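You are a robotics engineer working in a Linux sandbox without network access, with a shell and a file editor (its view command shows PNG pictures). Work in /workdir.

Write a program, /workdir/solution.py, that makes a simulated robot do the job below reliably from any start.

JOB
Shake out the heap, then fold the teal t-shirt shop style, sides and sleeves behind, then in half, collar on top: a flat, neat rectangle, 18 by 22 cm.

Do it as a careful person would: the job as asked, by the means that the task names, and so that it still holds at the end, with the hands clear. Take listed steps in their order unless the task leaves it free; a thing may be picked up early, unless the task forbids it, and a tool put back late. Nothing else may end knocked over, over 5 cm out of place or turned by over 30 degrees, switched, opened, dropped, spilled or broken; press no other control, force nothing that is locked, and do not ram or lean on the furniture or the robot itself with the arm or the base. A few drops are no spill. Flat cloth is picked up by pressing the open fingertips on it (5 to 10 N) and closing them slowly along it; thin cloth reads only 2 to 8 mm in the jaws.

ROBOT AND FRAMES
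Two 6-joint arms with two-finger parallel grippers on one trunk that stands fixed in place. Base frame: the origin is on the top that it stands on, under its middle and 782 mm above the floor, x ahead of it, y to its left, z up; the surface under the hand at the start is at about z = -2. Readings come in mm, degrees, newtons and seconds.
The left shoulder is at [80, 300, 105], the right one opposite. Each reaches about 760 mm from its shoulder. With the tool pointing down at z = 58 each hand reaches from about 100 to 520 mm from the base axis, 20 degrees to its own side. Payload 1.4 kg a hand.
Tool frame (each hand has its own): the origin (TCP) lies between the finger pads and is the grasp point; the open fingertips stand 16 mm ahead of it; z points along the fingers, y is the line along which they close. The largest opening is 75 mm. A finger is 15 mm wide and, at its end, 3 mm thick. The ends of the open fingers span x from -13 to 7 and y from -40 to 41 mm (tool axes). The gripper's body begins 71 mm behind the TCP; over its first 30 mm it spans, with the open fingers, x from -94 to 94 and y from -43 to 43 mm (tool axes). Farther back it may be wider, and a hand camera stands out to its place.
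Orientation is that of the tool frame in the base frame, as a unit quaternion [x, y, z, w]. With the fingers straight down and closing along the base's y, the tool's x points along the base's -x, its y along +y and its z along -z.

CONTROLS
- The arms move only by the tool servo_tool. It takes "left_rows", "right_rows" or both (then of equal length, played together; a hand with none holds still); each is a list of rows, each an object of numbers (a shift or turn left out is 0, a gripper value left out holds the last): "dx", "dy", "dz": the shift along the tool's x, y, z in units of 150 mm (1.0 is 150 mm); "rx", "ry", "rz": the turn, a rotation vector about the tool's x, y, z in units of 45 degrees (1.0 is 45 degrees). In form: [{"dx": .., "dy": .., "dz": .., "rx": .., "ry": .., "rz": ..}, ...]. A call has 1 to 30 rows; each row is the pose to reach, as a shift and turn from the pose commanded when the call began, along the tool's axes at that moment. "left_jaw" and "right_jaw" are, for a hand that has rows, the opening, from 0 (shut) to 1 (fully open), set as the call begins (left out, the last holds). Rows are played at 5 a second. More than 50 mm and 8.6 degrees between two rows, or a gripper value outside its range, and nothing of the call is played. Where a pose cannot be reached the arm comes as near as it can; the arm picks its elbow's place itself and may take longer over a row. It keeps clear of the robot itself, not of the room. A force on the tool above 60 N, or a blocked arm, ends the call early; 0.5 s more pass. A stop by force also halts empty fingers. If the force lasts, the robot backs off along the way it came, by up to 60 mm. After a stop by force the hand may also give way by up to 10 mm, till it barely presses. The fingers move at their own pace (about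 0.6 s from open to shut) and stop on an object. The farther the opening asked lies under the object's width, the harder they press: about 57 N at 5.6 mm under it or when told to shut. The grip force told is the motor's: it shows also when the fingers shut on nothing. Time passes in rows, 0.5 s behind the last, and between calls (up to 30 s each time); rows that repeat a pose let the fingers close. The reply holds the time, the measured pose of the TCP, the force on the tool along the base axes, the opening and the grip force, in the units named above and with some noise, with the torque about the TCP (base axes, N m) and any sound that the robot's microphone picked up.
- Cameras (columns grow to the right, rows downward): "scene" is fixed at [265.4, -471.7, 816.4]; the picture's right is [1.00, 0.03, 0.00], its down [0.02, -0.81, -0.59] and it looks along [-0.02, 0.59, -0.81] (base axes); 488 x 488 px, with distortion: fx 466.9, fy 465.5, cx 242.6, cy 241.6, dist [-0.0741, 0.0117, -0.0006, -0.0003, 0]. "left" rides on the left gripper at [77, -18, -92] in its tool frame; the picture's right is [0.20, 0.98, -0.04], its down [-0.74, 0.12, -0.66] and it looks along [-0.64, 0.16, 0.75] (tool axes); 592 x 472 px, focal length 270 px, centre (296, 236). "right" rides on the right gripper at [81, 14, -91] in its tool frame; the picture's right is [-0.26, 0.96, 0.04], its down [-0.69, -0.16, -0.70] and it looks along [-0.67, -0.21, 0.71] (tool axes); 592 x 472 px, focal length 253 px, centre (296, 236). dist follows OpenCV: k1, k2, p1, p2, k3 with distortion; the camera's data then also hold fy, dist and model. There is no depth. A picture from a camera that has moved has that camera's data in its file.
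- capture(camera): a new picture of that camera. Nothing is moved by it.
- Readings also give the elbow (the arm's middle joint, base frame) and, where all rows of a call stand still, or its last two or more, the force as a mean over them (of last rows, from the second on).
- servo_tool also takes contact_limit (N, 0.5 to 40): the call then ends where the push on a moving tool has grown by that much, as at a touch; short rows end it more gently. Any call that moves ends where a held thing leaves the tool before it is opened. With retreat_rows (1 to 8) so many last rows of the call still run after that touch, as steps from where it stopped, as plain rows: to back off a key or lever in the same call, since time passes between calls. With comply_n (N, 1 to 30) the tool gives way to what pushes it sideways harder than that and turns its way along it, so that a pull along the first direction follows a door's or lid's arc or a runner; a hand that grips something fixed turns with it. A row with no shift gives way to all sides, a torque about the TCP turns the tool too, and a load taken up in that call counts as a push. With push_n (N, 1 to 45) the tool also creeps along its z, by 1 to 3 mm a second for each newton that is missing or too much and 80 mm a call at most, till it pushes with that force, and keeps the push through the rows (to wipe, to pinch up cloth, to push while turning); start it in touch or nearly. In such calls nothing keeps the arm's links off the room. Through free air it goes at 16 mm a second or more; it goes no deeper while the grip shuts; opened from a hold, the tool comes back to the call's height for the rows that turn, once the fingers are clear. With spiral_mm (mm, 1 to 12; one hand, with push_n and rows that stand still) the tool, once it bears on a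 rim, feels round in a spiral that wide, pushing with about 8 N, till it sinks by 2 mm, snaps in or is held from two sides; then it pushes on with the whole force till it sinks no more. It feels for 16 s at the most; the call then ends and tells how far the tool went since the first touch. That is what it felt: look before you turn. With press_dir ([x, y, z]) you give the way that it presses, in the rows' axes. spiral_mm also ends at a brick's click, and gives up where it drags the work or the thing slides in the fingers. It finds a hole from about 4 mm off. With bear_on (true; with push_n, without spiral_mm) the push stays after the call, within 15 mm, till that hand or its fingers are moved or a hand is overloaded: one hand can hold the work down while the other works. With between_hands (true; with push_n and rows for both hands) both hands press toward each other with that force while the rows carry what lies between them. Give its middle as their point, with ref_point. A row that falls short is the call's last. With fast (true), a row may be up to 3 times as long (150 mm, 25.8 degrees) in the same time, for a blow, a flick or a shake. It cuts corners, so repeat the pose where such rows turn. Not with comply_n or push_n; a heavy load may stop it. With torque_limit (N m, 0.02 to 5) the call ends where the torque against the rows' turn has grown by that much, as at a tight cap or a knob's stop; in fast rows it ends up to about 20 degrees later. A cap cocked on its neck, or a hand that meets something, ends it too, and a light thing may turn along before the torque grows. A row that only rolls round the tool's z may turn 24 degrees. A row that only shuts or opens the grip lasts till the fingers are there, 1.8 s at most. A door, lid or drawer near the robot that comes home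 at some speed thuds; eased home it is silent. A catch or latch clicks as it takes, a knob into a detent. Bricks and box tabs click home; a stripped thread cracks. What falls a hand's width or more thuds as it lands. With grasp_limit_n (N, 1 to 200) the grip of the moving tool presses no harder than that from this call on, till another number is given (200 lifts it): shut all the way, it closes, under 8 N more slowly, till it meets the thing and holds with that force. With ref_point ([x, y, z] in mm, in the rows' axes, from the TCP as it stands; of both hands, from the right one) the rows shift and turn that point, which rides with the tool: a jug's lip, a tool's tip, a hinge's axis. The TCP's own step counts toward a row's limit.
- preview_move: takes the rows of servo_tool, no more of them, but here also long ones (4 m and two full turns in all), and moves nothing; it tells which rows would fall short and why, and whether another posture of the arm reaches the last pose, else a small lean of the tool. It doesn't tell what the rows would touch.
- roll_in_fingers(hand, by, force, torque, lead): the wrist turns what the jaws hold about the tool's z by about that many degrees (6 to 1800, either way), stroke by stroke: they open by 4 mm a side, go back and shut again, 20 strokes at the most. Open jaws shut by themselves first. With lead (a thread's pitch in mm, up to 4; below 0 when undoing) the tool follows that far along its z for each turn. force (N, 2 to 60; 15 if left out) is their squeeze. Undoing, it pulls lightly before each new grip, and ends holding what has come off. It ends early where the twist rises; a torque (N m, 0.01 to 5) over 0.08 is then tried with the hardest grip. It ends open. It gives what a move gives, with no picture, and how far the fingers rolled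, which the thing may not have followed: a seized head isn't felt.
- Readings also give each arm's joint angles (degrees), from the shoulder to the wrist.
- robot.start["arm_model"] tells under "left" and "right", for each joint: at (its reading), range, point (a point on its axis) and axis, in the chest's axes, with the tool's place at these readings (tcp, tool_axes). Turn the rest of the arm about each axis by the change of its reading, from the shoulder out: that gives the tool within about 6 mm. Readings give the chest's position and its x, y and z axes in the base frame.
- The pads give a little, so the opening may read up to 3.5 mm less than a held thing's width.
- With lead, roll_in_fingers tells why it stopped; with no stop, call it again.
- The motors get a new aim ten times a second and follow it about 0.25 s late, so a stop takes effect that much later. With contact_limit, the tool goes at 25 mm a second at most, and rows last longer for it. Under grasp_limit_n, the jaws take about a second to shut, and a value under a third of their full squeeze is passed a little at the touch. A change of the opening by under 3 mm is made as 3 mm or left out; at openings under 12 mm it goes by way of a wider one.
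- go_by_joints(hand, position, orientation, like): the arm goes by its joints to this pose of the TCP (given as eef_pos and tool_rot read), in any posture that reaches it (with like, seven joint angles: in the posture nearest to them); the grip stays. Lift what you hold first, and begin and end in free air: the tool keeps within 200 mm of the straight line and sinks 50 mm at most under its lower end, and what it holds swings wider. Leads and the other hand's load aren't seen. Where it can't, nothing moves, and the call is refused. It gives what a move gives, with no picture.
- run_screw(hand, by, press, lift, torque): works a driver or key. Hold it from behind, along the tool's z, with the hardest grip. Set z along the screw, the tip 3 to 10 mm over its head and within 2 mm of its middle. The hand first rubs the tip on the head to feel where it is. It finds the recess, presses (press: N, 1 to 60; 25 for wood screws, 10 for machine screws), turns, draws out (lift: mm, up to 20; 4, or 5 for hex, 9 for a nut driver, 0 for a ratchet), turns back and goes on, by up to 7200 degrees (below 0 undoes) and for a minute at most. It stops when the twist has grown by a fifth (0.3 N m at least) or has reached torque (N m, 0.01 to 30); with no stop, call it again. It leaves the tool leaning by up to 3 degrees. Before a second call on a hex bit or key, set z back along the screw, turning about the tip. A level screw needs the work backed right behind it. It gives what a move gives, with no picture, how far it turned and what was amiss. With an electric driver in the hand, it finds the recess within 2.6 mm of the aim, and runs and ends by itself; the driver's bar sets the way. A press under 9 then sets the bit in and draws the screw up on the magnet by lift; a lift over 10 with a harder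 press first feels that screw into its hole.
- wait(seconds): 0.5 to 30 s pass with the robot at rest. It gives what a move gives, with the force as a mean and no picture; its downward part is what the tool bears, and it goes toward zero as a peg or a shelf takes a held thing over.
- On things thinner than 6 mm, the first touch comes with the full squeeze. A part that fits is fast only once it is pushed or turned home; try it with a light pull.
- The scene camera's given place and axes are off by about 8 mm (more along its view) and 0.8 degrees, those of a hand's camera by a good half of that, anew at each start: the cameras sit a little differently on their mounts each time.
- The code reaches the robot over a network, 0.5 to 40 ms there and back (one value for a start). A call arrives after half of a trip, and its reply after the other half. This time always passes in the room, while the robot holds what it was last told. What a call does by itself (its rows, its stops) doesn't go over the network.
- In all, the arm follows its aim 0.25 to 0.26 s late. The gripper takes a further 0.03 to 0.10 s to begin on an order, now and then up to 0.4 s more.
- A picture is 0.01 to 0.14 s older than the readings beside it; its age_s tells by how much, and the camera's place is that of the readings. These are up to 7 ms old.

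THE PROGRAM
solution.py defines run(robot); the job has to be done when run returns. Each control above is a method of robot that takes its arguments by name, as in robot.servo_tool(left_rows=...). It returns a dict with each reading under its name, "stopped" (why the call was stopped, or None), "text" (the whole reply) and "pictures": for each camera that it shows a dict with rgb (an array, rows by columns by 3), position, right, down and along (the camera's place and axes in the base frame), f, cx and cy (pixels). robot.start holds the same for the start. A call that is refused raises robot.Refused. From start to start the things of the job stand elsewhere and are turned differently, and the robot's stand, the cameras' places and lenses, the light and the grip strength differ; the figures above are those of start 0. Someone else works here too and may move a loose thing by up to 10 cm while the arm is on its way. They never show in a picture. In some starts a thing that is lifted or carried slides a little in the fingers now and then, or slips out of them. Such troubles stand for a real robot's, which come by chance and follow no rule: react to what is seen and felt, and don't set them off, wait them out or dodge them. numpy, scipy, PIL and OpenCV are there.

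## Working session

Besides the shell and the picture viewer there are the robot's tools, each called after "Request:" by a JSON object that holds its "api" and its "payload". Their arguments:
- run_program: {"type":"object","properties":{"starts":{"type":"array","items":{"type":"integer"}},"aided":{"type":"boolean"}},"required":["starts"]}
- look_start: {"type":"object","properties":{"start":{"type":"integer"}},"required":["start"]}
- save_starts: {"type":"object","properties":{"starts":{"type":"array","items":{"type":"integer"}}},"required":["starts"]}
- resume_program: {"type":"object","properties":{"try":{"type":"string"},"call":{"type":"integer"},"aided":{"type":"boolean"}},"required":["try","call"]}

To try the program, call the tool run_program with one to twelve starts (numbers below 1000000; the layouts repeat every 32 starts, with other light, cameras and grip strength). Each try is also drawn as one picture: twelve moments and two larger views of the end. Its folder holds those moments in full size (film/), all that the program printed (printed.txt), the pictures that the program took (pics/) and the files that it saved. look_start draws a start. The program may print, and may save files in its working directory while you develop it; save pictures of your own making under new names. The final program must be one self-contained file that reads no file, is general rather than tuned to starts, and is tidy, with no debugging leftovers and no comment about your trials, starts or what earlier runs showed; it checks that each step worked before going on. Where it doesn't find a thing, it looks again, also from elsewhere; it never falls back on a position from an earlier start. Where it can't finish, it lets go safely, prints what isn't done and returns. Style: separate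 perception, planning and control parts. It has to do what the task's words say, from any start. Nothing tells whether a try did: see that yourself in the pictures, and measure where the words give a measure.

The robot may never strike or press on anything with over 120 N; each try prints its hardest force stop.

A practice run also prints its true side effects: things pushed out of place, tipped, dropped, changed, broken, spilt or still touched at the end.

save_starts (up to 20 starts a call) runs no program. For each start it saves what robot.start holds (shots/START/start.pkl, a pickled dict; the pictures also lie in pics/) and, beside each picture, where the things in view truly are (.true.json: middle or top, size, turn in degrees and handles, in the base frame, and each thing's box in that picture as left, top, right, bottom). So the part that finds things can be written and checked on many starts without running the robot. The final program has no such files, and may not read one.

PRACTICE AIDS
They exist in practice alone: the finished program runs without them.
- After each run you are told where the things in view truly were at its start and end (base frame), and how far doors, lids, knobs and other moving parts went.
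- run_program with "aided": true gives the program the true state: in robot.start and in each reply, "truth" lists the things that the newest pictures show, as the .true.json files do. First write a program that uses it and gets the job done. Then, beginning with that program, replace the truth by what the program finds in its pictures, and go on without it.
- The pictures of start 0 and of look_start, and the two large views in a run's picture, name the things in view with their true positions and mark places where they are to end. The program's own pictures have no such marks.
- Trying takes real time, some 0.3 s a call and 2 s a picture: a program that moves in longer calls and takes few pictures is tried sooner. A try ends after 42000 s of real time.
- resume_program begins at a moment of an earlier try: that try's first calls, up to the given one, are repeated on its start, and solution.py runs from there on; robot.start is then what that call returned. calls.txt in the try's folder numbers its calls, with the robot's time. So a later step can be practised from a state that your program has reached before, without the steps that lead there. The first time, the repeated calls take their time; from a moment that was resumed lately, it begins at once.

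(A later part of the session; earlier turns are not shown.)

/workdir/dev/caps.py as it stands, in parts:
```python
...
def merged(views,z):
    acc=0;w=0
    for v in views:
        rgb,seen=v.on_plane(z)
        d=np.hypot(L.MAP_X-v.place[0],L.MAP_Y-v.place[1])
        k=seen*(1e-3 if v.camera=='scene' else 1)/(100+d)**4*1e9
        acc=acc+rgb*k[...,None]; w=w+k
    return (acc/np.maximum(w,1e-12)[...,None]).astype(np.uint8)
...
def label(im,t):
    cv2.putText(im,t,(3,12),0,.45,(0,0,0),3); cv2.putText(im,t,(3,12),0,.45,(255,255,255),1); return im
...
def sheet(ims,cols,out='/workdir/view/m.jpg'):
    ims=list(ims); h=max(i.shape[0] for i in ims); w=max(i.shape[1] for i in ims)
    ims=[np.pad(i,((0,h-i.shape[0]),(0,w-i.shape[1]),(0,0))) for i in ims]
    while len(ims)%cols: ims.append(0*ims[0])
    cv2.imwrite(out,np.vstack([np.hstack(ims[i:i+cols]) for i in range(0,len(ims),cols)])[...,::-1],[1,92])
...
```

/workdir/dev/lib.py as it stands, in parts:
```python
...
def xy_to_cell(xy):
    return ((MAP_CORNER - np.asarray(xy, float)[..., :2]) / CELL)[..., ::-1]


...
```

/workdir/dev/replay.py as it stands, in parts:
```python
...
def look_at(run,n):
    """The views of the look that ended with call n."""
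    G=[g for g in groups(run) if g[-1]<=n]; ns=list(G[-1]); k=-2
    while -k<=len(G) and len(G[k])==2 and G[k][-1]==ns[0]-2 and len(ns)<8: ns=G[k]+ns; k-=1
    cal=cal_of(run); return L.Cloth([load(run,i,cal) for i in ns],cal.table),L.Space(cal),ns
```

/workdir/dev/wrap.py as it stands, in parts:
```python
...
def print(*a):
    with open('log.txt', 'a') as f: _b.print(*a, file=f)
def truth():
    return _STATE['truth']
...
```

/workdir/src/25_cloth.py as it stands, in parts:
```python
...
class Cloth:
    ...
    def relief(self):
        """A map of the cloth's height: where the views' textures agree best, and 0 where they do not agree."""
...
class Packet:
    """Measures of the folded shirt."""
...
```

```bash
cd /workdir && cat src/38_choice.py src/39_folds.py
```

```text
# ======================================================================================================
# Planning: where to take the shirt in order to spread it
# ======================================================================================================

SHOULDER_HOLD = NECK_SIDE + 0.7 * (SHOULDER_END - NECK_SIDE)
# Edges by which the open shirt can be held: the points in the left and right hand, and how untidily it then falls.
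Edge = collections.namedtuple("Edge", "name points roughness")
EDGES = (Edge("hem", np.array([HEM_CORNER, HEM_CORNER * OTHER_SIDE]), 0.5),
         Edge("shoulders", np.array([SHOULDER_HOLD, SHOULDER_HOLD * OTHER_SIDE]), 0.0),
         Edge("side", np.array([HEM_CORNER, SHOULDER_END]), 4.0),
         Edge("side", np.array([SHOULDER_END, HEM_CORNER]), 4.0))
Move = collections.namedtuple("Move", "name grips lays")


def crossing_cost(held, layouts=GRID):
    """Grows where the left and the right hand, at two points of the pattern, come to stand one behind the other."""
    turn = wrap(heading(((held[0] - held[1]) @ layouts.axes).T) - np.pi / 2)
    return excess(np.abs(np.degrees(turn)), 72, 14)


def laying_cost(ground, held, shape):
    """The cost, over the grid, of laying down a shape that hangs from two of its points."""
    forward = -across(unit(held[0] - held[1]))
    depth = max((shape - held[0]) @ forward, key=abs)
    is_away, turn = depth < 0, heading((forward @ GRID.axes).T)
    hands = [ground.pair(ground.passing, held + share * depth * forward) for share in (0, 0.88)]
    cramped = excess(norm(held[0] - held[1]), 280, -20)
    return (jointly(ground.worst(ground.lying, shape), *hands) * 1.5 + 0.3 * turn ** 2
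            + is_away * (0.6 + cramped) + max(2.5 * is_away, ground.wariness) * ground.covered(shape))


class Outlook:
    """For each way to hold the open shirt, the lays that lead soonest to a layout in which it can be folded.

    `mirror` (1, -1) tells whether an edge's points are mirrored as seen from above; `face` is 1 for face down.
    """

    def __init__(self, ground):
        self.points = {(k, mirror): edge.points * (mirror, 1) for k, edge in enumerate(EDGES) for mirror in (1, -1)}
        self.put = {way: laying_cost(ground, points, PATTERN_EDGE[::10]) for way, points in self.points.items()}
        self.ready, self.onward = folding_cost(ground), {1: np.inf, -1: np.inf}
        take = {way: 1 + 0.15 * EDGES[way[0]].roughness + crossing_cost(points)
                + np.expm1(2.5 * np.minimum(ground.pair(ground.pinch, points), 3)) for way, points in self.points.items()}
        for _ in range(3):
            self.onward = {face: np.min([take[way] + self.value(way, face) for way in take], 0) for face in (1, -1)}

    def _costs(self, way, face):
        k, mirror = way
        for flip in (1, -1):
            rest = self.onward[face * flip]
            if face * flip == 1:
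                rest = np.minimum(rest, 2 * self.ready + EDGES[k].roughness)
            yield self.points[k, mirror * flip], self.put[k, mirror * flip] + rest

    def value(self, way, face):
        return min(costs.min() for _, costs in self._costs(way, face))

    def lays(self, way, face):
        found = [(cost, (layout, held)) for held, costs in self._costs(way, face) for cost, layout in best_layouts(costs)]
        return [Lay(layout, held, PATTERN) for layout, held in cheapest(found, 10)]


class Spreader:
    """Chooses the next way to take and lay the shirt, from what is seen of it and the moves made before."""

    def __init__(self, space, cloth, history=(), last_held=()):
        self.space, self.cloth, self.history, self.last_held = space, cloth, history, last_held
        self.ground, self.match = Ground(cloth), Match(cloth)

    def moves(self):
        """All feasible moves, the most promising first."""
        yield from self._pattern_moves()
        by_ends = self._by_tips("ends", self.cloth.ends(), 270)
        if "end" in self.history[-1:] and self.cloth.area < 0.42 * PATTERN_AREA:
            yield from by_ends
        if len(self.last_held) == 2 or self.cloth.area > 0.42 * PATTERN_AREA:
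            for tips in self._neighbouring_corners():
                yield from self._by_tips("corners", tips, 410)
        if "end" in self.history[-1:]:
            yield from by_ends
        yield from self._draws()

    def _repeats(self, name):
        return len(list(itertools.takewhile(name.__eq__, reversed(self.history)))) ** 2

    def _track(self, tip):
        inward = self.cloth.inward(tip)
        return Track(waypoints([tip + 14 * inward], 0), across(inward), opening=WIDE)

    def _novelty(self, xy):
        """How far places lie from the line along which the shirt was held last."""
        if not self.last_held:
            return np.full(np.shape(xy)[:-1], 100.0)
        return cKDTree(np.linspace(self.last_held[0], self.last_held[-1], 40)).query(xy)[0]

    def _draws(self):
        """One-handed lifts by the place that hung lowest, or else by one that is easy to get at."""
        outline = self.cloth.outline
        merit = self._novelty(outline) if self.last_held else -0.3 * norm(outline - SHAKE_SPOT)
        costs = {hand: 60 * sample(self.ground.pinch[hand], outline) - merit for hand in HANDS}
        tried = {hand: [] for hand in HANDS}
        for _, k, hand in sorted((costs[hand][k], k, hand) for hand in HANDS for k in range(len(outline))):
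            if all(norm(outline[k] - xy) > 30 for xy in tried[hand]):
                tried[hand].append(outline[k])
                for grips in itertools.islice(grip_choices(self.space, self.ground, {hand: self._track(outline[k])}), 1):
                    yield Move("end" if self.last_held else "heap", grips, [])

    def _neighbouring_corners(self):
        """Pairs of sharp corners, not both held before, with about a hem's length of straight edge between them."""
        pairs, edge = [], cKDTree(self.cloth.outline)
        hull = cv2.convexHull(self.cloth.outline.astype(np.float32))
        corners = [(tip, angle) for tip, angle in self.cloth.corners() if cv2.pointPolygonTest(hull, tuple(tip), True) < 8]
        for (a, angle_a), (b, angle_b) in itertools.combinations(corners, 2):
            novelty = self._novelty(np.array([a, b])).max()
            if 170 < norm(a - b) < 400 and novelty > 45:
                bulge = edge.query(np.linspace(a, b, 20))[0].mean()
                pairs.append((angle_a + angle_b + bulge / 15 + abs(norm(a - b) - 300) / 120 - novelty / 150, (a, b)))
        return cheapest(pairs, 4)

    def _by_tips(self, name, tips, depth):
        ground, half = self.ground, norm(tips[0] - tips[1]) / 2 + 20
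        shape = np.array([(-half, 0), (half, 0), (100, depth), (-100, depth)])
        costs = laying_cost(ground, shape[:2], evenly(shape, 40)) + ground.pair(ground.pinch, shape[:2])
        if depth < 300:
            costs = costs + ground.worst(np.minimum(*ground.pinch.values()), shape[2:])
        lays = [Lay(layout, shape[:2], shape) for layout in cheapest(best_layouts(costs), 8)]
        moves = (move for tracks in assignments(map(self._track, tips)) for move in self._held(name, tracks, lays))
        yield from itertools.islice(moves, 1)

    def _pattern_moves(self):
        """Holds by hem, shoulders or a side, where the shirt's shape shows them."""
        match, options = self.match, []
        if not (match.is_open or match.hem_shows()):
            return
        outlook, face = Outlook(self.ground), -1 if match.face_up else 1
        only_top_is_untidy = face == 1 and match.hem_is_neat() and match.flaw() < 45
        for way, points in outlook.points.items():
            edge = EDGES[way[0]]
            tips = [match.edge_at(point, point[1] == 0) for point in points]
            miss = norm(match.layout.place(points) - tips).max()
            leeway = 30 if edge.name == "hem" else 60 if edge.name == "shoulders" and self._repeats("hem") else 12
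            if miss < 90 + leeway and (match.is_open or edge.name == "hem"):
                cost = (outlook.value(way, face) + 0.15 * edge.roughness + max(miss - 10, 0) / leeway
                        + 0.5 * crossing_cost(points, match.layout) + 0.7 * self._repeats(edge.name))
                if edge.name == "hem":
                    cost += 3 * self._repeats("hem") - 2 * only_top_is_untidy
                options.append((cost, (edge.name, way, tips)))
        for name, way, tips in cheapest(options):
            tracks = {hand: track._replace(closing=across(track.closing)) if point[1] > 0 else track
                      for hand, track, point in zip(HANDS, map(self._track, tips), outlook.points[way])}
            if is_uncrossed(tracks):
                yield from self._held(name, tracks, outlook.lays(way, face))

    def _held(self, name, tracks, lays):
        """The move, if there is one, that takes the shirt with both hands and makes one of the lays."""
        for grips in itertools.islice(grip_choices(self.space, self.ground, tracks), 0, 9, 4):
            hold = Hold(self.space, grips, self.cloth.middle)
            for k, lay in enumerate(lays if hold.can_lift(lays[0]) else ()):
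                if hold.way_down(lay):
                    yield Move(name, grips, lays[k:])
                    return


# ======================================================================================================
# Planning: folds
# ======================================================================================================

HEM_GRIP = np.array([153.0, 20.0])
# Places of the two hands, in the pattern, where they pinch and where they pass in a side's fold and in the last one.
SIDE_FOLD = np.array([(HEM_GRIP + (15, 0), CUFF_HIGH)]), np.array([((40, 20), (-30, 306))])
HALF_FOLD = np.array([((95, 465), (-95, 465))]), np.array([((72, 50), (-72, 50))])
PACKET_EDGE = evenly(np.array([(-CREASE, 0), (CREASE, 0), (CREASE, FOLDED_LENGTH), (-CREASE, FOLDED_LENGTH)]), 60)
Gesture = collections.namedtuple("Gesture", "name tracks side", defaults=[0])


def reach_cost(ground, layouts, fold, side=1):
    """How hard it is for the hands to get to the places of a fold."""
    stages = [(images, points * (side, 1)) for images, places in zip((ground.pinch, ground.passing), fold) for points in places]
    return np.min([np.max([ground.pair(images, points[::order], layouts) for images, points in stages], 0)
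                   for order in (1, -1)], 0)


def folding_cost(ground, folded=(), layouts=GRID):
    """How badly layouts suit the next fold and, with less weight, those after it.

    Both hands can get at either side of a shirt that lies aslant, so its hem should point toward the roomy side.
    """
    sides = np.sort([reach_cost(ground, layouts, SIDE_FOLD, side) for side in (1, -1) if side not in folded], 0)
    first, *later = *sides, reach_cost(ground, layouts, HALF_FOLD)
    shape, slant = shape_with(folded)[::10], np.degrees(wrap(layouts.hemward)) * ground.roomy_side
    return (jointly(first, ground.worst(ground.lying, shape, layouts)) + 0.4 * np.sqrt(sum(later))
            + 0.2 * ground.covered(shape, layouts) + 0.5 * ground.covered(PACKET_EDGE, layouts)
            + excess(np.abs(slant - 42), 12, 25))


def arc(taken, start, end, arch, landing):
    """The path that draws pinched cloth out to `start` and carries it over to `end`."""
    share = np.linspace(0, 1, 19)
    places = start + np.outer(1 - np.cos(share * np.pi), end - start) / 2
    heights = 8 + (landing - 8) * share + arch * norm(end - start) / 2 * np.sin(share * np.pi)
    return np.vstack([waypoints([taken], 10), waypoints(places, heights)])


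class Stroke:
    """A gesture with its grips: the hands take the lying cloth, move along paths, and slip off it."""

    # Ways off the cloth, as (onward, up); the wipe strokes the collar flat as the hands go on and apart.
    SLIP, WIPE = ((8, 1), (20, 8), (22, 60)), ((10, 0), (25, 0), (45, 2), (50, 15), (50, 60))

    def __init__(self, space, gesture, grips, tracks):
        self.space, self.name, self.side, self.grips = space, gesture.name, gesture.side, grips
        self.paths = {hand: track.path for hand, track in tracks.items()}
        self.exit = self._along({hand: self._way_off(hand) for hand in tracks})

    def stations(self, depths=dict.fromkeys(HANDS, 0.0)):
        return self._along({hand: path - (0, 0, depths[hand], 0) for hand, path in self.paths.items()})

    def _along(self, paths):
        return [{hand: self.space.along(hand, self.grips[hand], point) for hand, point in zip(paths, points)}
                for points in zip(*paths.values())]

    def _way_off(self, hand):
        before, end = self.paths[hand][-2:]
        onward, steps = unit(end[:2] - before[:2]) * (self.name != "slide"), self.SLIP
        if self.name == "halve":
            onward, steps = unit(onward + 0.18 * unit(end[:2] - self.paths[OTHER[hand]][-1, :2])), self.WIPE
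        return [end + np.r_[further * onward, rise, 0] for further, rise in steps]

    @classmethod
    def plan(cls, space, ground, gesture):
        """The stroke that makes a gesture, or None where the arms cannot."""
        for tracks in assignments(gesture.tracks):
            for grips in itertools.islice(grip_choices(space, ground, tracks), 15):
                with contextlib.suppress(Setback):
                    stroke, above = cls(space, gesture, grips, tracks), {**PARKED, **space.stations(grips, HOVER)}
                    if space.is_clear(above, space.route(above, [space.stations(grips, -8)] + stroke.stations() + stroke.exit)):
                        return stroke
        return None


class Folder:
    """Plans the strokes that fold a shirt which lies flat and face down. `misses` counts the strokes that just failed."""

    # Cloth that the crease and the pinch use up, at the hem, the sleeve and the collar.
    HEM_USE, SLEEVE_USE, COLLAR_USE = 28.0, 43.0, 55.0
    # A shorter slide only takes up the cloth's slack.
    LEAST_SLIDE = 35.0

    def __init__(self, space, match, misses=0):
        self.space, self.match, self.misses = space, match, misses
        self.cloth, self.layout, self.ground = match.cloth, match.layout, Ground(match.cloth)

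    def next_stroke(self):
        """The next step of the folding, or a slide to where it can be made, or None."""
        sides = sorted({1, -1} - set(self.match.folded), key=lambda side: reach_cost(self.ground, self.layout, SIDE_FOLD, side))
        gestures = list(map(self._fold_side, sides)) or [self._fold_in_half()]
        return self._first(gestures if self.misses != 2 else []) or self._first(
            slide for slide, target in self._slides() if self._first(self._moved(each, target) for each in gestures))

    def _first(self, gestures):
        return next(filter(None, (Stroke.plan(self.space, self.ground, gesture) for gesture in gestures)), None)

    def _bite(self, edge, inward, depth):
        return edge + (depth + 5 * min(self.misses, 2)) * inward

    def _fold_side(self, side):
        """Folds a side in by hem corner and sleeve, so that its crease runs parallel to the other side's."""
        layout, match = self.layout, self.match
        inward, creases = -side * layout.axes[0], np.full(2, CREASE)
        if match.folded:
            opposite = layout.scale * np.array([match.crease_at(-side, length) for length in (90, 300)])
            creases = np.clip(2 * CREASE - 3 - opposite, CREASE - 15, CREASE + 10)
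        hem, cuff = match.edge_at((HEM_GRIP + (17, 0)) * (side, 1)), match.cuff_corner(side)
        sleeve = match.edge_at((290 * side, 310)) if cuff is None else cuff
        drawn_out = sleeve - 5 * inward if cuff is None else layout.place(CUFF_HIGH * (side, 1))
        hem_flap, sleeve_flap = (layout.middle - [hem, drawn_out]) @ inward - creases
        taken = self._bite(hem, inward, 5)
        paths = (arc(taken, taken - 4 * inward, 2 * hem - taken + (2 * hem_flap - self.HEM_USE) * inward, 1.1, 10),
                 arc(self._bite(sleeve, self.cloth.inward(sleeve), 8), drawn_out,
                     drawn_out + (2 * sleeve_flap - self.SLEEVE_USE) * (inward + 0.05 * layout.axes[1]), 0.8, 14))
        return Gesture("side", [Track(path, inward) for path in paths], side)

    def _fold_in_half(self):
        """Carries the collar end by its corners over to the hem."""
        layout, hemward = self.layout, -self.layout.axes[1]
        u, v = layout.local(self.cloth.outline).T
        hem, top = (self.cloth.outline @ hemward)[[np.argmin(np.abs(u) + np.abs(v)), np.argmax(v)]]
        collar_end, hem_end = (np.mean([side * self.match.crease_at(side, at) for side in (1, -1)]) for at in (375, 35))
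        tracks = []
        for side in (1, -1):
            outward = side * layout.axes[0]
            diagonal = unit(0.75 * hemward - outward)
            aside = side * (u - midrange(u[v > v.max() - 45]))
            taken = self._bite(self.cloth.outline[np.argmax(1.3 * aside + v + 10 * np.minimum(aside, 68))], diagonal, 10)
            start = taken + 3 * outward
            travel = hem + top - 2 * taken @ hemward - self.COLLAR_USE
            end = start + travel * hemward + (hem_end - collar_end) * layout.axes[0]
            tracks.append(Track(arc(taken, start, end, 0.6, 18), diagonal, 15, leans=LEANS[LEANS >= 0]))
        return Gesture("halve", tracks)

    def _moved(self, gesture, target):
        """A gesture as it would be if the shirt lay at another layout."""
        turn = self.layout.axes.T @ target.axes
        return gesture._replace(tracks=[
            track._replace(path=np.c_[target.middle + (track.path[:, :2] - self.layout.middle) @ turn, track.path[:, 2:]],
                           closing=track.closing @ turn) for track in gesture.tracks])

    def _slides(self):
        """Gestures that press on the leading edge and draw the shirt along the table, with where it lies then."""
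        layout, folded = self.layout, self.match.folded
        left, right = (side * (55 if side in folded else 126) for side in (1, -1))
        corners = np.array([(left, 35), (left, 365), (right, 365), (right, 35), (left, 35)])
        edges = [corners[k:k + 2] for k in range(4)] if len(folded) < 2 else [corners[:2] * (0, 1)]
        need, options = folding_cost(self.ground, folded), []
        for edge in edges:
            outward = -across(unit((edge[1] - edge[0]) @ layout.axes))
            starts = np.array(sorted(layout.place(edge), key=lambda xy: -xy[1]))
            points = PATTERN_MIDDLE + (starts - layout.middle) @ layout.axes.T
            costs = jointly(need, self.ground.pair(self.ground.pinch, points))
            shifts = [GRID.place(point) - start for start, point in zip(starts, points)]
            costs = costs + excess(np.maximum(*map(norm, shifts)), self.LEAST_SLIDE, -5)
            for shift in shifts:
                costs = costs + norm(shift) / 1200 + (len(folded) < 2) * excess(0.7 * norm(shift) - shift @ outward, 0, 25)
            options += [(cost, (starts, points, target)) for cost, target in best_layouts(costs)
                        if cost < 2.5 and abs(wrap(target.hemward - layout.hemward)) < np.radians(32)]
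        for starts, points, target in cheapest(options, 8):
            yaws = np.linspace(0, wrap(target.hemward - layout.hemward), 12)
            yield Gesture("slide", [Track(waypoints(np.linspace(start, end, len(yaws)), 0, yaws), layout.axes[1])
                                    for start, end in zip(starts, target.place(points))]), target


class Smoother:
    """Plans the ways of one hand's fingers over the folded shirt, whose collar points along the layout's hemward."""

    # Rows of the brush, as (from the collar end, over the table), and the heights of one pat.
    BRUSH = np.array([(125, 90), (120, 50), (110, 32), (85, 31), (60, 29), (35, 26), (10, 24), (-15, 24), (-25, 70)])
    PAT = (70, 45, 30, 20, 13, 9, 9, 30, 70)

    def __init__(self, space, layout):
        self.space, self.layout = space, layout

    def brush(self, cloth):
        (u, v), (along, heights) = self.layout.local(cloth.outline).T, self.BRUSH.T
        return self._stations(waypoints(self.layout.place((midrange(u), v.min()) + np.outer(along, (0, 1))), heights))

    def pats(self, places):
        return self._stations(np.vstack([waypoints([xy] * len(self.PAT), self.PAT) for xy in places]))

    def _stations(self, path):
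        def misfit(hand):
            reach = path[:, :2] - NOMINAL[hand].base[:2]
            return abs(wrap(heading(reach[0]) - self.layout.hemward)) + excess(norm(reach).max(), 680, 30)

        hand = min(HANDS, key=misfit)
        outward = self.space.outward(hand, path.mean(0))
        axes = tool_axes(outward + np.clip(wrap(self.layout.hemward - outward), -0.5, 0.5), np.radians(38))
        return [{hand: self.space.over(hand, point[:2], axes, point[2])} for point in path
                if sample(self.space.to_standing, point) > 50]
```

```bash
cd /workdir && cat src/40_control.py src/45_skills.py
```

```text
# ======================================================================================================
# Control
# ======================================================================================================

ROW_KEYS = ("dx", "dy", "dz", "rx", "ry", "rz")
LOOKOUT = (-14, -18, 82, 85, 30, -112)
SURVEY = ((-15, -20, 105, 85, 0, -30), (5, 0, 80, 85, 30, -85), (-10, 10, 58, 85, 20, -112))
VIEWPOINTS = (LOOKOUT, (0, 8, 58, 85, 15, -100), (8, -12, 72, 85, 0, -70), (-25, -10, 75, 85, 10, -112))


class Rig:
    """Moves the arms and takes pictures; keeps track of what is commanded."""

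    def __init__(self, robot):
        self.robot = robot
        self.reading = robot.start
        self.calibration = Calibration()
        self.space = Space(self.calibration)
        self.joints = {hand: NOMINAL[hand].read(self.reading) for hand in HANDS}
        self.jaws = {hand: 1.0 for hand in HANDS}
        self.is_adrift = True
        self.cloth = None

    def pose(self, hand):
        return self.space.arms[hand].pose(self.joints[hand])

    def place(self, hand):
        return self.pose(hand)[0]

    def width(self, hand):
        return self.reading[hand + "_width"]

    def lag(self, hand):
        """How far the tool rests off its command."""
        return np.array(self.reading[hand + "_eef_pos"]) - NOMINAL[hand].pose(self.joints[hand])[0]

    def holds(self, hand):
        return self.jaws[hand] == 0 and self.width(hand) > 0.6

    def call(self, control, **arguments):
        try:
            return getattr(self.robot, control)(**arguments)
        except self.robot.Refused as refusal:
            raise Setback(f"the robot refused {control}: {refusal}") from refusal

    def view(self, camera):
        picture = self.call("capture", camera=camera)["pictures"][camera]
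        return self.calibration.correct(View(camera, picture, self.reading))

    def anchor(self):
        """Commands the present postures as absolute poses, since rows only count from what was commanded last."""
        for hand in HANDS if self.is_adrift else ():
            place, axes = NOMINAL[hand].pose(self.joints[hand])
            with contextlib.suppress(Setback):
                self.reading = self.call("go_by_joints", hand=hand, position=place.tolist(),
                                         orientation=Rotation.from_matrix(axes).as_quat().tolist())
        self.is_adrift = False

    def play(self, rows, jaws=None, **options):
        jaws = jaws or {}
        self.jaws.update(jaws)
        for first in range(0, len(rows), 30):
            batch, call = rows[first:first + 30], dict(options)
            moving = [hand for hand in HANDS if hand in jaws or any(row[hand] is not self.joints[hand] for row in batch)]
            for hand in moving or HANDS:
                origin, frame = NOMINAL[hand].pose(self.joints[hand])
                steps = [np.r_[frame.T @ (place - origin) / 150, Rotation.from_matrix(frame.T @ axes).as_rotvec(True) / 45]
                         for place, axes in (NOMINAL[hand].pose(row[hand]) for row in batch)]
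                call[hand + "_rows"] = [dict(zip(ROW_KEYS, np.round(step, 6).tolist())) for step in steps]
                if hand in jaws:
                    call[hand + "_jaw"] = jaws[hand]
            self.reading = self.call("servo_tool", **call)
            self.joints = dict(batch[-1])
            if self.reading["stopped"] or "out of reach" in self.reading["text"]:
                self.joints = {hand: NOMINAL[hand].read(self.reading) for hand in HANDS}
                self.is_adrift = True
                raise Setback("a move ended early")

    def follow(self, rows, jaws=None, fast=False):
        if not self.space.is_clear(self.joints, rows):
            raise Setback("the way is not clear")
        self.play(rows, jaws, **({"fast": True} if fast else {}))

    def move(self, *stations, jaws=None, straight=True, pace=1.0):
        self.follow(self.space.route(self.joints, stations, straight, pace), jaws, pace > 1)

    def travel(self, goal, jaws=None):
        self.play(self.space.passage(self.joints, goal), jaws, fast=True)

    def pause(self, seconds):
        self.reading = self.call("wait", seconds=seconds)

    def set_jaws(self, jaws):
        self.play([self.joints], jaws)

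    def views_from(self, degrees, shut=True):
        self.travel({hand: posture(hand, degrees) for hand in HANDS}, dict.fromkeys(HANDS, 0.0) if shut else None)
        return [self.view(hand) for hand in HANDS]

    def calibrate(self):
        """Ties the cameras together on pictures of the table, with further pictures if the first ones do not suffice."""
        self.anchor()
        views = []
        for survey in (SURVEY + (LOOKOUT,), VIEWPOINTS[1:]):
            views += [view for degrees in survey for view in self.views_from(degrees)] + [self.view("scene")]
            if self.calibration.fit(views):
                self.space = Space(self.calibration)
                return
        raise Setback("the cameras could not be calibrated")

    def look(self):
        """Looks at the table with both hands' cameras, from further places while the shirt's edge is partly hidden."""
        self.anchor()
        views = []
        for degrees in VIEWPOINTS:
            views += self.views_from(degrees, shut=bool(views))
            cloth = Cloth(views, self.space.table, self.cloth)
            if len(views) > 2 and cloth.fully_seen():
                break
        if cloth.area < 0.08 * PATTERN_AREA:
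            raise Setback("the shirt is not in sight")
        self.cloth, self.space.to_standing = cloth, distance_to(cloth.standing)
        return cloth


class Handler:
    """Handles cloth: pinches, lifts, shakes, lays and lets go."""

    PINCH_FORCE, SLIDE_FORCE, TAUT_LAG = 11.0, 6.0, 6.0

    def __init__(self, rig):
        self.rig, self.space = rig, rig.space

    def check_held(self, hands):
        if not all(self.rig.holds(hand) for hand in hands):
            raise Setback("the cloth is not in the fingers")

    def check_unmoved(self, cloth, hand, xy):
        """Compares a close view of a grip's surroundings with the footprint that the grip was planned on."""
        rgb, seen = self.rig.view(hand).on_plane(self.space.table + 4)
        near = seen & (np.hypot(MAP_X - xy[0], MAP_Y - xy[1]) < 90)
        wrong = np.where(is_teal(rgb), ~grow(cloth.mask | cloth.others, 35), grow(cloth.teal, -18))
        if np.sum(wrong & near) > 0.12 * near.sum():
            raise Setback("the shirt has been moved")

    def press(self, cloth, grips, opening, force):
        """Presses the open fingers on the cloth. Returns how far under the table each hand is commanded for it."""
        rig = self.rig
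        depths, touching = dict.fromkeys(grips, force - 7), self.space.stations(grips, 0)

        def pressed():
            return {hand: self.space.shifted(hand, q, -depths[hand] * UP) for hand, q in touching.items()}

        above = self.space.stations(grips, HOVER if cloth.area > 0.3 * PATTERN_AREA else HOVER + 40)
        rig.travel({**PARKED, **above}, dict.fromkeys(grips, opening / JAW_SPAN))
        for hand, grip in grips.items():
            self.check_unmoved(cloth, hand, grip.xy)
        rig.move(*(self.space.stations(grips, height + 7 - force) for height in (39, 24, 15, 7)), pressed())
        for _ in range(3):
            missing = {hand: force - rig.reading[hand + "_wrist_force"][2] for hand in grips}
            if max(missing.values()) < 0:
                break
            depths = {hand: depths[hand] + np.clip((missing[hand] + 3) / 2.5, 0, 5) for hand in grips}
            rig.play([{**rig.joints, **pressed()}])
        return depths

    def pinch(self, cloth, grips, opening):
        self.press(cloth, grips, opening, self.PINCH_FORCE)
        self.rig.set_jaws(dict.fromkeys(grips, 0.0))
        self.rig.move(self.space.stations(grips, 0), self.space.stations(grips, 10))
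        self.check_held(grips)

    def withdraw(self, hands, away=(0, 0)):
        """Lifts open hands off the cloth; they draw back toward their own sides where it is narrow."""
        rig, space = self.rig, self.space
        for back in (0, 20, 45):
            with contextlib.suppress(Setback):
                homeward = {hand: back * unit((300, 180 * SIDE[hand]) - rig.place(hand)[:2]) for hand in hands}
                return rig.move(*({hand: space.shifted(hand, rig.joints[hand], np.r_[away + share * homeward[hand], rise])
                                   for hand in hands} for share, rise in ((0.2, 12), (1, HOVER))))
        raise Setback("the hands cannot be lifted")

    def let_go(self, hands, away=(0, 0), opening=38):
        places = [self.rig.place(hand)[:2] for hand in hands]
        self.rig.set_jaws(dict.fromkeys(hands, opening / JAW_SPAN))
        with contextlib.suppress(Setback):
            self.withdraw(hands, away)
        return places

    def carry_out(self, cloth, move):
        """Makes a move that spreads the shirt. Returns the places at which the hands let go."""
        self.pinch(cloth, move.grips, WIDE)
        if len(move.grips) == 2:
            return self.spread(Hold(self.space, move.grips, cloth.middle), move.lays)
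        self.rig.move(self.space.stations(move.grips, 60))
        return self.draw_out(*move.grips)

    def draw_out(self, hand):
        """Lifts the shirt by one place till it hangs, and lays it across the table."""
        rig, space = self.rig, self.space
        rig.travel({OTHER[hand]: PARKED[OTHER[hand]]})
        for reach in (150, 125, 100, 75):
            way = [(np.array([280.0, SIDE[hand] * y]), height) for y, height in
                   ((100, 330), (50 - reach, 500), (-reach, 410), (30, 190), (200, 50), (230, 25))]
            rows = space.route(rig.joints, [{hand: space.over(hand, xy, tool_axes(space.outward(hand, xy)), height)}
                                            for xy, height in way])
            if space.is_clear(rig.joints, rows):
                break
        rig.follow(rows)
        self.check_held([hand])
        return self.let_go([hand], opening=50)

    def stretch(self, hold, lay):
        """Draws the hands apart till the cloth between them is straight."""
        def pull():
            return self.rig.lag("right")[1] - self.rig.lag("left")[1]

        while pull() < self.TAUT_LAG and hold.widen(lay):
            self.rig.move(hold.aloft(lay))
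            self.check_held(HANDS)
        hold.span -= 14 + max(pull(), 0)

    def spread(self, hold, lays):
        """Lifts the shirt with both hands, stretches and shakes it, and lays it down."""
        rig = self.rig
        rig.move(*hold.lifting(lays[0]))
        self.check_held(HANDS)
        self.stretch(hold, lays[0])
        rig.move(*hold.shaking(lays[0]), pace=3)
        self.check_held(HANDS)
        for hold.span, lay in itertools.product(hold.span - np.array([0, 30, 70, 120]), lays):
            way = hold.way_down(lay)
            if way:
                lead, rows, swings = way
                rig.follow(self.space.route(rig.joints, [hold.aloft(lay)]) + lead)
                rig.pause(2.0 if swings else 1.0)
                rig.follow(rows, fast=swings)
                return self.let_go(HANDS, 12 * lay.way)
        raise Setback("there is no room to lay the shirt down")

    def stroke(self, cloth, stroke):
        """Makes one stroke of the folding."""
        rig = self.rig
        if stroke.name == "slide":
            rig.move(*stroke.stations(self.press(cloth, stroke.grips, NARROW, self.SLIDE_FORCE)))
        else:
            self.pinch(cloth, stroke.grips, NARROW)
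            rig.move(*stroke.stations())
            self.check_held(stroke.grips)
            rig.set_jaws(dict.fromkeys(stroke.grips, 24 / JAW_SPAN))
        rig.move(*stroke.exit)

    def smooth(self, stations, opening):
        """Passes open fingers over the folded shirt."""
        if stations:
            self.rig.travel({**PARKED, **stations[0]}, dict.fromkeys(stations[0], opening / JAW_SPAN))
            self.rig.move(*stations[1:])

    def recover(self):
        """Lowers whatever is held to the table, lets go and lifts both hands clear."""
        rig = self.rig
        holding = [hand for hand in HANDS if rig.holds(hand)]
        with contextlib.suppress(Setback):
            if len(holding) == 1 and rig.place(*holding)[2] > 150:
                self.draw_out(*holding)
        for height in (50, 150):
            lifted = {hand: Grip(np.clip(rig.place(hand)[:2], (260, -120), (330, 120)), rig.pose(hand)[1])
                      for hand in HANDS if rig.holds(hand) and rig.place(hand)[2] > height + 60}
            with contextlib.suppress(Setback):
                if lifted:
                    rig.move({**PARKED, **self.space.stations(lifted, height)} if len(lifted) == len(holding)
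                             else self.space.stations(lifted, height))
        rig.set_jaws(dict.fromkeys(HANDS, 0.6))
        for hand in HANDS:
            with contextlib.suppress(Setback):
                if rig.place(hand)[2] < 100:
                    self.withdraw([hand])
```

```bash
cd /workdir && cat dev/zoom.py dev/replay.py dev/logjob.py && cat dev/relief.py | head -60 && ls runs/044_start246
```

```text
# zoom.py cols w run:n,n|all|-2+ : close merged views, centred on the cloth
from replay import *
cols=int(sys.argv[1]); w=int(sys.argv[2]); ims=[]; half=int(os.environ.get('H',260))
for a in sys.argv[3:]:
    pat,items=a.split(':')
    for run in sorted(glob.glob('/workdir/runs/'+pat),key=lambda r:(r.split('start')[0],int(r.split('start')[1]))):
        N=[int(l.split()[1]) for l in open(run+'/log.txt') if l.startswith('LOOK')]
        for n in (N if items=='all' else N[int(items[:-1]):] if items.endswith('+') else [int(i) if int(i)>0 else N[int(i)] for i in items.split(',')]):
            C,S,ns=look_at(run,n); g=np.linspace(half,-half,w); X,Y=np.meshgrid(C.middle[0]+g,C.middle[1]+g,indexing='ij'); acc=0; W=0
            for v in C.views:
                p,d=v.project(np.dstack([X,Y,0*X+S.table+8])); p[d<1]=-9
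                f=cv2.remap(np.dstack([v.rgb,v.free]),p.astype(np.float32),None,cv2.INTER_CUBIC)
                k=(f[...,3]>250)*(1e-6 if v.camera=='scene' else 1)*(300/(200+np.hypot(X-v.place[0],Y-v.place[1])))**30; acc=acc+f[...,:3]*k[...,None]; W=W+k
            im=(acc/np.maximum(W,1e-40)[...,None]).astype(np.uint8); t=C.views[0].truth
            P=lambda p:tuple(int((half-(p[i]-C.middle[i]))*w/2/half) for i in (1,0))
            if t:
                for p,c in zip(t['own_corners']+[t['neck']],[(255,0,0),(255,0,0),(255,255,0),(255,255,0),(255,0,255)]): cv2.circle(im,P(p),3,c,1)
            (_,wh,_)=cv2.minAreaRect(C.outline.astype(np.float32))
            ims.append(label(im,run.split('start')[-1]+' #%d %dx%d fill %.2f'%(n,min(wh),max(wh),C.area/wh[0]/wh[1])+(' h%d'%(t['top_z']-S.table) if t else '')))
sheet(ims,cols)
from caps import *
def look_at(run,n):
    """The views of the look that ended with call n."""
    G=[g for g in groups(run) if g[-1]<=n]; ns=list(G[-1]); k=-2
    while -k<=len(G) and len(G[k])==2 and G[k][-1]==ns[0]-2 and len(ns)<8: ns=G[k]+ns; k-=1
    cal=cal_of(run); return L.Cloth([load(run,i,cal) for i in ns],cal.table),L.Space(cal),ns


# ---------------- logging of the job ----------------
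T_LIMIT = [600]
_fy = lambda Y: '(%.0f,%.0f,%.0f)' % (*Y.middle, np.degrees(wrap(Y.hemward)))
def _patch(cls, name):
    def deco(f):
        old = getattr(cls, name); setattr(cls, name, lambda self, *a, **k: f(old, self, *a, **k))
    return deco
def _fg(grips, over=None):
    return ' '.join('%s(%.0f,%.0f f%.0f l%.0f)' % (h[0], *g.xy, np.degrees(wrap(heading(g.axes[:, 1]) - np.pi / 2)), np.degrees(np.arcsin(-g.axes[2, 0]))) for h, g in grips.items())
def _fm(M): return 'a%.2f c%.2f f%.0f %s%s %s' % (M.cloth.area / PATTERN_AREA, M.cover, M.flaw(), ('U' if M.face_up else 'D') if M.is_open else 'n', _fy(M.layout), ''.join('+' if s > 0 else '-' for s in M.folded))
@_patch(Spreader, '__init__')
def _(old, self, *a): old(self, *a); print('LOOK', _STATE['n'], _fm(self.match).replace(' D', 's%.0f D' % self.match.sleeve_flaw()))
@_patch(Folder, '__init__')
def _(old, self, *a):
    old(self, *a)
    if len(a) > 2: print('MATCH', _STATE['n'], _fm(self.match), 'k%.3f' % self.layout.scale, *[np.array([self.match.crease_at(s, v) for v in (35, 150, 250, 310, 375)]) for s in self.match.folded])
@_patch(Packet, '__init__')
def _(old, self, *a): old(self, *a); print('NOTE packet %.0fx%.0f %.2f%s h%.0f/%.0f' % (self.width, self.length, self.fill, '' if self.front_shows else ' NOFRONT', self.relief.max(), truth()['top_z'] - a[0].table if truth() else 0))
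@_patch(Handler, 'carry_out')
def _(old, self, cloth, m):
    print('PLAN', m.name[:4] + (('>' if m.lays[0].sense > 0 else '<') + _fy(m.lays[0].layout) if m.lays else ''), _fg(m.grips)); _STATE['stroke'] = False; return old(self, cloth, m)
@_patch(Handler, 'stroke')
def _(old, self, cloth, s):
    print('PLAN', s.name.upper() + {0: '', 1: '+', -1: '-'}[s.side], _fg(s.grips), *[p[-1] for p in s.paths.values()]); _STATE['stroke'] = True; return old(self, cloth, s)
@_patch(Handler, 'smooth')
def _(old, self, p, o): print('PLAN', ('PAT%d' % (len(p) // 9) if o < 40 else 'BRUSH') + list(p[0])[0][0]); _STATE['stroke'] = True; return old(self, p, o)
@_patch(Job, '_look')
def _(old, self):
    if _STATE.get('t', 0) > T_LIMIT[0] and not _STATE.get('stroke'): old(self); print('LOOK', _STATE['n']); raise SystemError('time')
    c = old(self)
    if _STATE.get('stroke'): print('LOOK', _STATE['n'], 'a%.2f' % (c.area / PATTERN_AREA)); _STATE['stroke'] = False
    return c
@_patch(Handler, 'recover')
def _(old, self):
    import sys; e = sys.exc_info()[1]
    if e: print('SETBACK', e, '/'.join(f.name for f in _tb.extract_tb(e.__traceback__)[1:] if f.name not in ('_', '<lambda>')))
    return old(self)
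from replay import *
from multiprocessing import Pool
import itertools,time
cv2.setNumThreads(1)
def relief(C,table):
    m=L.grow(L.hull_of(C.mask),-6); x,y,w,h=cv2.boundingRect(L.grow(m,20).astype(np.uint8)); box=np.s_[y:y+h,x:x+w]
    H=np.arange(0,72,2.0); sc=[]
    for z in H:
        T=[]
        for v in C.views:
            p,d=v.project(np.dstack([L.MAP_X[box],L.MAP_Y[box],np.full((h,w),table+z)])); p[d<1]=-9
            f=cv2.remap(np.dstack([v.rgb,v.free]),p.astype(np.float32),None,cv2.INTER_LINEAR); seen=L.grow(f[...,3]>250,-6).astype(np.float32)
            g=np.log(f[...,:3].astype(np.float32).mean(-1)+10); B=lambda a,s:cv2.GaussianBlur(a,(0,0),s)
            dd=B(g,0.7)-B(g,3); T.append((dd/np.sqrt(B(dd**2,3)+1e-5)*seen,seen))
        num=sum(a*b for (a,_),(b,_) in itertools.combinations(T,2)); den=sum(a*b for (_,a),(_,b) in itertools.combinations(T,2))
        sc.append(B(num,4)/(B(den,4)+0.1))
    sc=np.array(sc); z=H[sc.argmax(0)]; q=sc.max(0)
    z=cv2.medianBlur(np.where((q>0.3)&m[box],z,0).astype(np.uint8),7)
    return z,q,box,m[box]
def f(a):
    run,n=a; C,S,_=look_at(run,n); t=time.time(); z,q,box,m=relief(C,S.table); t=time.time()-t
    im=merged(C.views,S.table+25)[box]; col=cv2.applyColorMap(np.clip(z*4.6,0,255).astype(np.uint8),cv2.COLORMAP_JET)[...,::-1]
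    tr=C.views[0].truth['top_z']-S.table
    return label(cv2.resize(np.hstack([im,col]),None,fx=1.3,fy=1.3),'%s %d true %.0f'%(run[-3:],z.max(),tr)),(z.max(),tr,np.mean(z[m]>0),t)
if __name__=='__main__':
    J=[]
    for run in sorted(glob.glob('/workdir/runs/%s_*'%sys.argv[1])):
        ls=[l for l in open(run+'/log.txt') if l.startswith(('LOOK','NOTE'))]
        J+=[(run,int(a.split()[1])) for a,b in zip(ls,ls[1:]) if b.startswith('NOTE packet')]
    with Pool(2) as p: R=p.map(f,J)
    sheet([r[0] for r in R],4); A=np.array([r[1] for r in R]); print((A[:,0]-A[:,1]).round(),A.mean(0).round(2).tolist())
cal.npy
calls.txt
cap004.pkl
cap005.pkl
cap007.pkl
cap008.pkl
cap010.pkl
cap011.pkl
cap013.pkl
cap014.pkl
cap015.pkl
cap017.pkl
cap018.pkl
cap020.pkl
cap021.pkl
cap023.pkl
cap024.pkl
cap026.pkl
cap027.pkl
cap029.pkl
cap040.pkl
cap041.pkl
cap043.pkl
cap044.pkl
cap046.pkl
cap047.pkl
cap049.pkl
cap050.pkl
cap052.pkl
cap064.pkl
cap065.pkl
cap067.pkl
cap068.pkl
cap070.pkl
cap071.pkl
cap087.pkl
cap088.pkl
cap090.pkl
cap091.pkl
cap093.pkl
cap094.pkl
cap111.pkl
cap112.pkl
cap114.pkl
cap115.pkl
cap117.pkl
cap118.pkl
cap134.pkl
cap135.pkl
cap137.pkl
cap138.pkl
cap140.pkl
cap141.pkl
cap144.pkl
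cap145.pkl
cap147.pkl
cap148.pkl
cap150.pkl
cap151.pkl
cap154.pkl
cap155.pkl
cap157.pkl
cap158.pkl
cap160.pkl
cap161.pkl
cap177.pkl
cap178.pkl
cap180.pkl
cap181.pkl
cap183.pkl
cap184.pkl
cap200.pkl
cap201.pkl
cap203.pkl
cap204.pkl
cap206.pkl
cap207.pkl
cap209.pkl
cap210.pkl
cap225.pkl
cap226.pkl
cap228.pkl
cap229.pkl
cap231.pkl
cap232.pkl
cap234.pkl
cap235.pkl
cap246.pkl
cap247.pkl
cap249.pkl
cap250.pkl
cap252.pkl
cap253.pkl
cap255.pkl
cap256.pkl
cap266.pkl
cap267.pkl
cap269.pkl
cap270.pkl
cap272.pkl
cap273.pkl
cap281.pkl
cap282.pkl
cap284.pkl
cap285.pkl
cap287.pkl
cap288.pkl
cap299.pkl
cap300.pkl
cap302.pkl
cap303.pkl
cap307.pkl
cap308.pkl
cap310.pkl
cap311.pkl
cap316.pkl
cap317.pkl
cap319.pkl
cap320.pkl
cap325.pkl
cap326.pkl
cap328.pkl
cap329.pkl
cap334.pkl
cap335.pkl
cap337.pkl
cap338.pkl
cap340.pkl
cap341.pkl
cap343.pkl
cap344.pkl
cap346.pkl
cap358.pkl
cap359.pkl
cap361.pkl
cap362.pkl
cap364.pkl
cap365.pkl
cap367.pkl
cap368.pkl
cap370.pkl
cap382.pkl
cap383.pkl
cap385.pkl
cap386.pkl
cap388.pkl
cap389.pkl
cap407.pkl
cap408.pkl
cap410.pkl
cap411.pkl
cap413.pkl
cap414.pkl
cap416.pkl
cap417.pkl
cap435.pkl
cap436.pkl
cap438.pkl
cap439.pkl
film
film.png
log.txt
pics
printed.txt
solution.py
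```

```bash
cd /workdir && H=170 python3 dev/zoom.py 3 400 '044_start224:-1' '044_start227:-1' '044_start230:-1' '044_start231:-1' '044_start232:-1' '044_start233:-1' '044_start234:-1' '044_start241:-1' '044_start244:-1'
```

```text
(no output)
```

View /workdir/view/m.jpg

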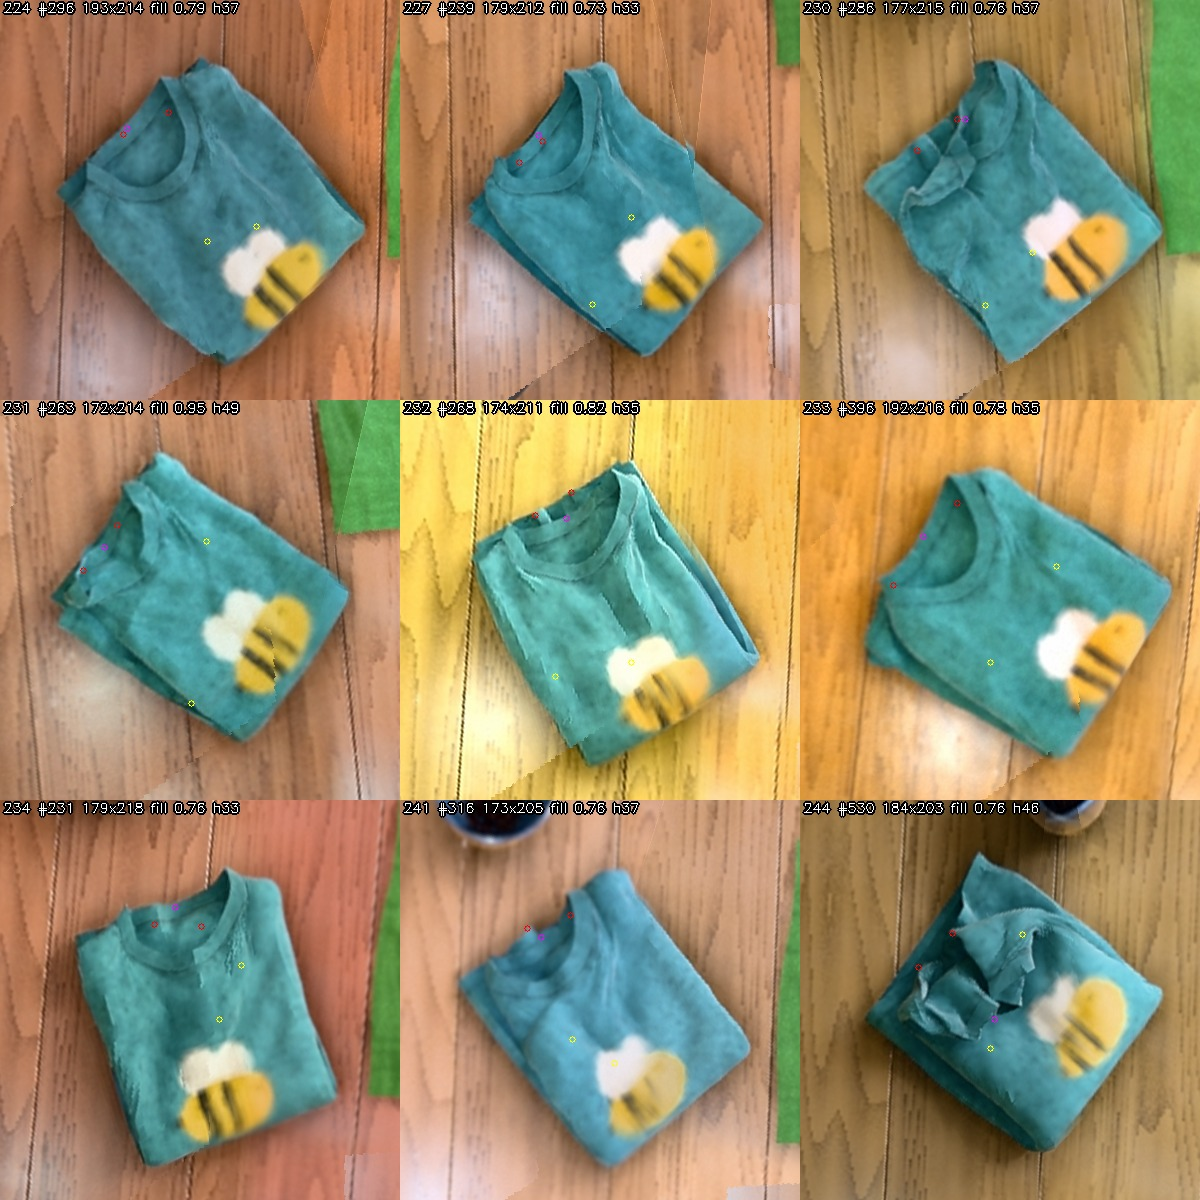

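```bash
cd /workdir && cat > dev/relief.py <<'EOF'
# relief.py RUNGLOB : the program's relief maps of all packets
from replay import *
from multiprocessing import Pool
import itertools,time
cv2.setNumThreads(1)
def f(a):
    run,n=a; C,S,_=look_at(run,n); t=time.time(); P=L.Packet(C); z=P.relief; t=time.time()-t
    c=L.xy_to_cell(C.middle).astype(int); box=np.s_[c[1]-80:c[1]+80,c[0]-80:c[0]+80]
    im=merged(C.views,S.table+25)[box]; col=cv2.applyColorMap(np.clip(z[box]*4,0,255).astype(np.uint8),cv2.COLORMAP_JET)[...,::-1]
    tr=C.views[0].truth['top_z']-S.table
    return label(np.hstack([im,col]).copy(),'%s#%d %d true %.0f'%(run[-3:],n,P.bulge+P.FLAT_HEIGHT,tr)),(P.bulge+P.FLAT_HEIGHT,tr,t)
def packets(pat):
    J=[]
    for run in sorted(glob.glob('/workdir/runs/%s'%pat)):
        ls=[l for l in open(run+'/log.txt') if l.startswith(('LOOK','NOTE'))]
        J+=[(run,int(a.split()[1])) for a,b in zip(ls,ls[1:]) if b.startswith('NOTE packet')]
    return J
if __name__=='__main__':
    J=sum(map(packets,sys.argv[1:]),[])
    with Pool(2) as p: R=p.map(f,J)
    sheet([r[0] for r in R],5); A=np.array([r[1] for r in R]); print((A[:,0]-A[:,1]).round(),A.mean(0).round(2).tolist())
EOF
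python3 dev/relief.py '044_*'
```

```text
[  1.  -6.   3.   5.   5.   4.   3.  -7.  10.  -2.  -4. -12. -17.  11.   9.   7.   3.  -4.   2.   1.  -7.  -3.  -1.  12.   7.  10.   9.   3.   9.   8.  -2.  -2.   2.   2.  32.  34.  35.  36.  19.
  23.  31.  25.] [47.0, 40.1, 0.33]
```

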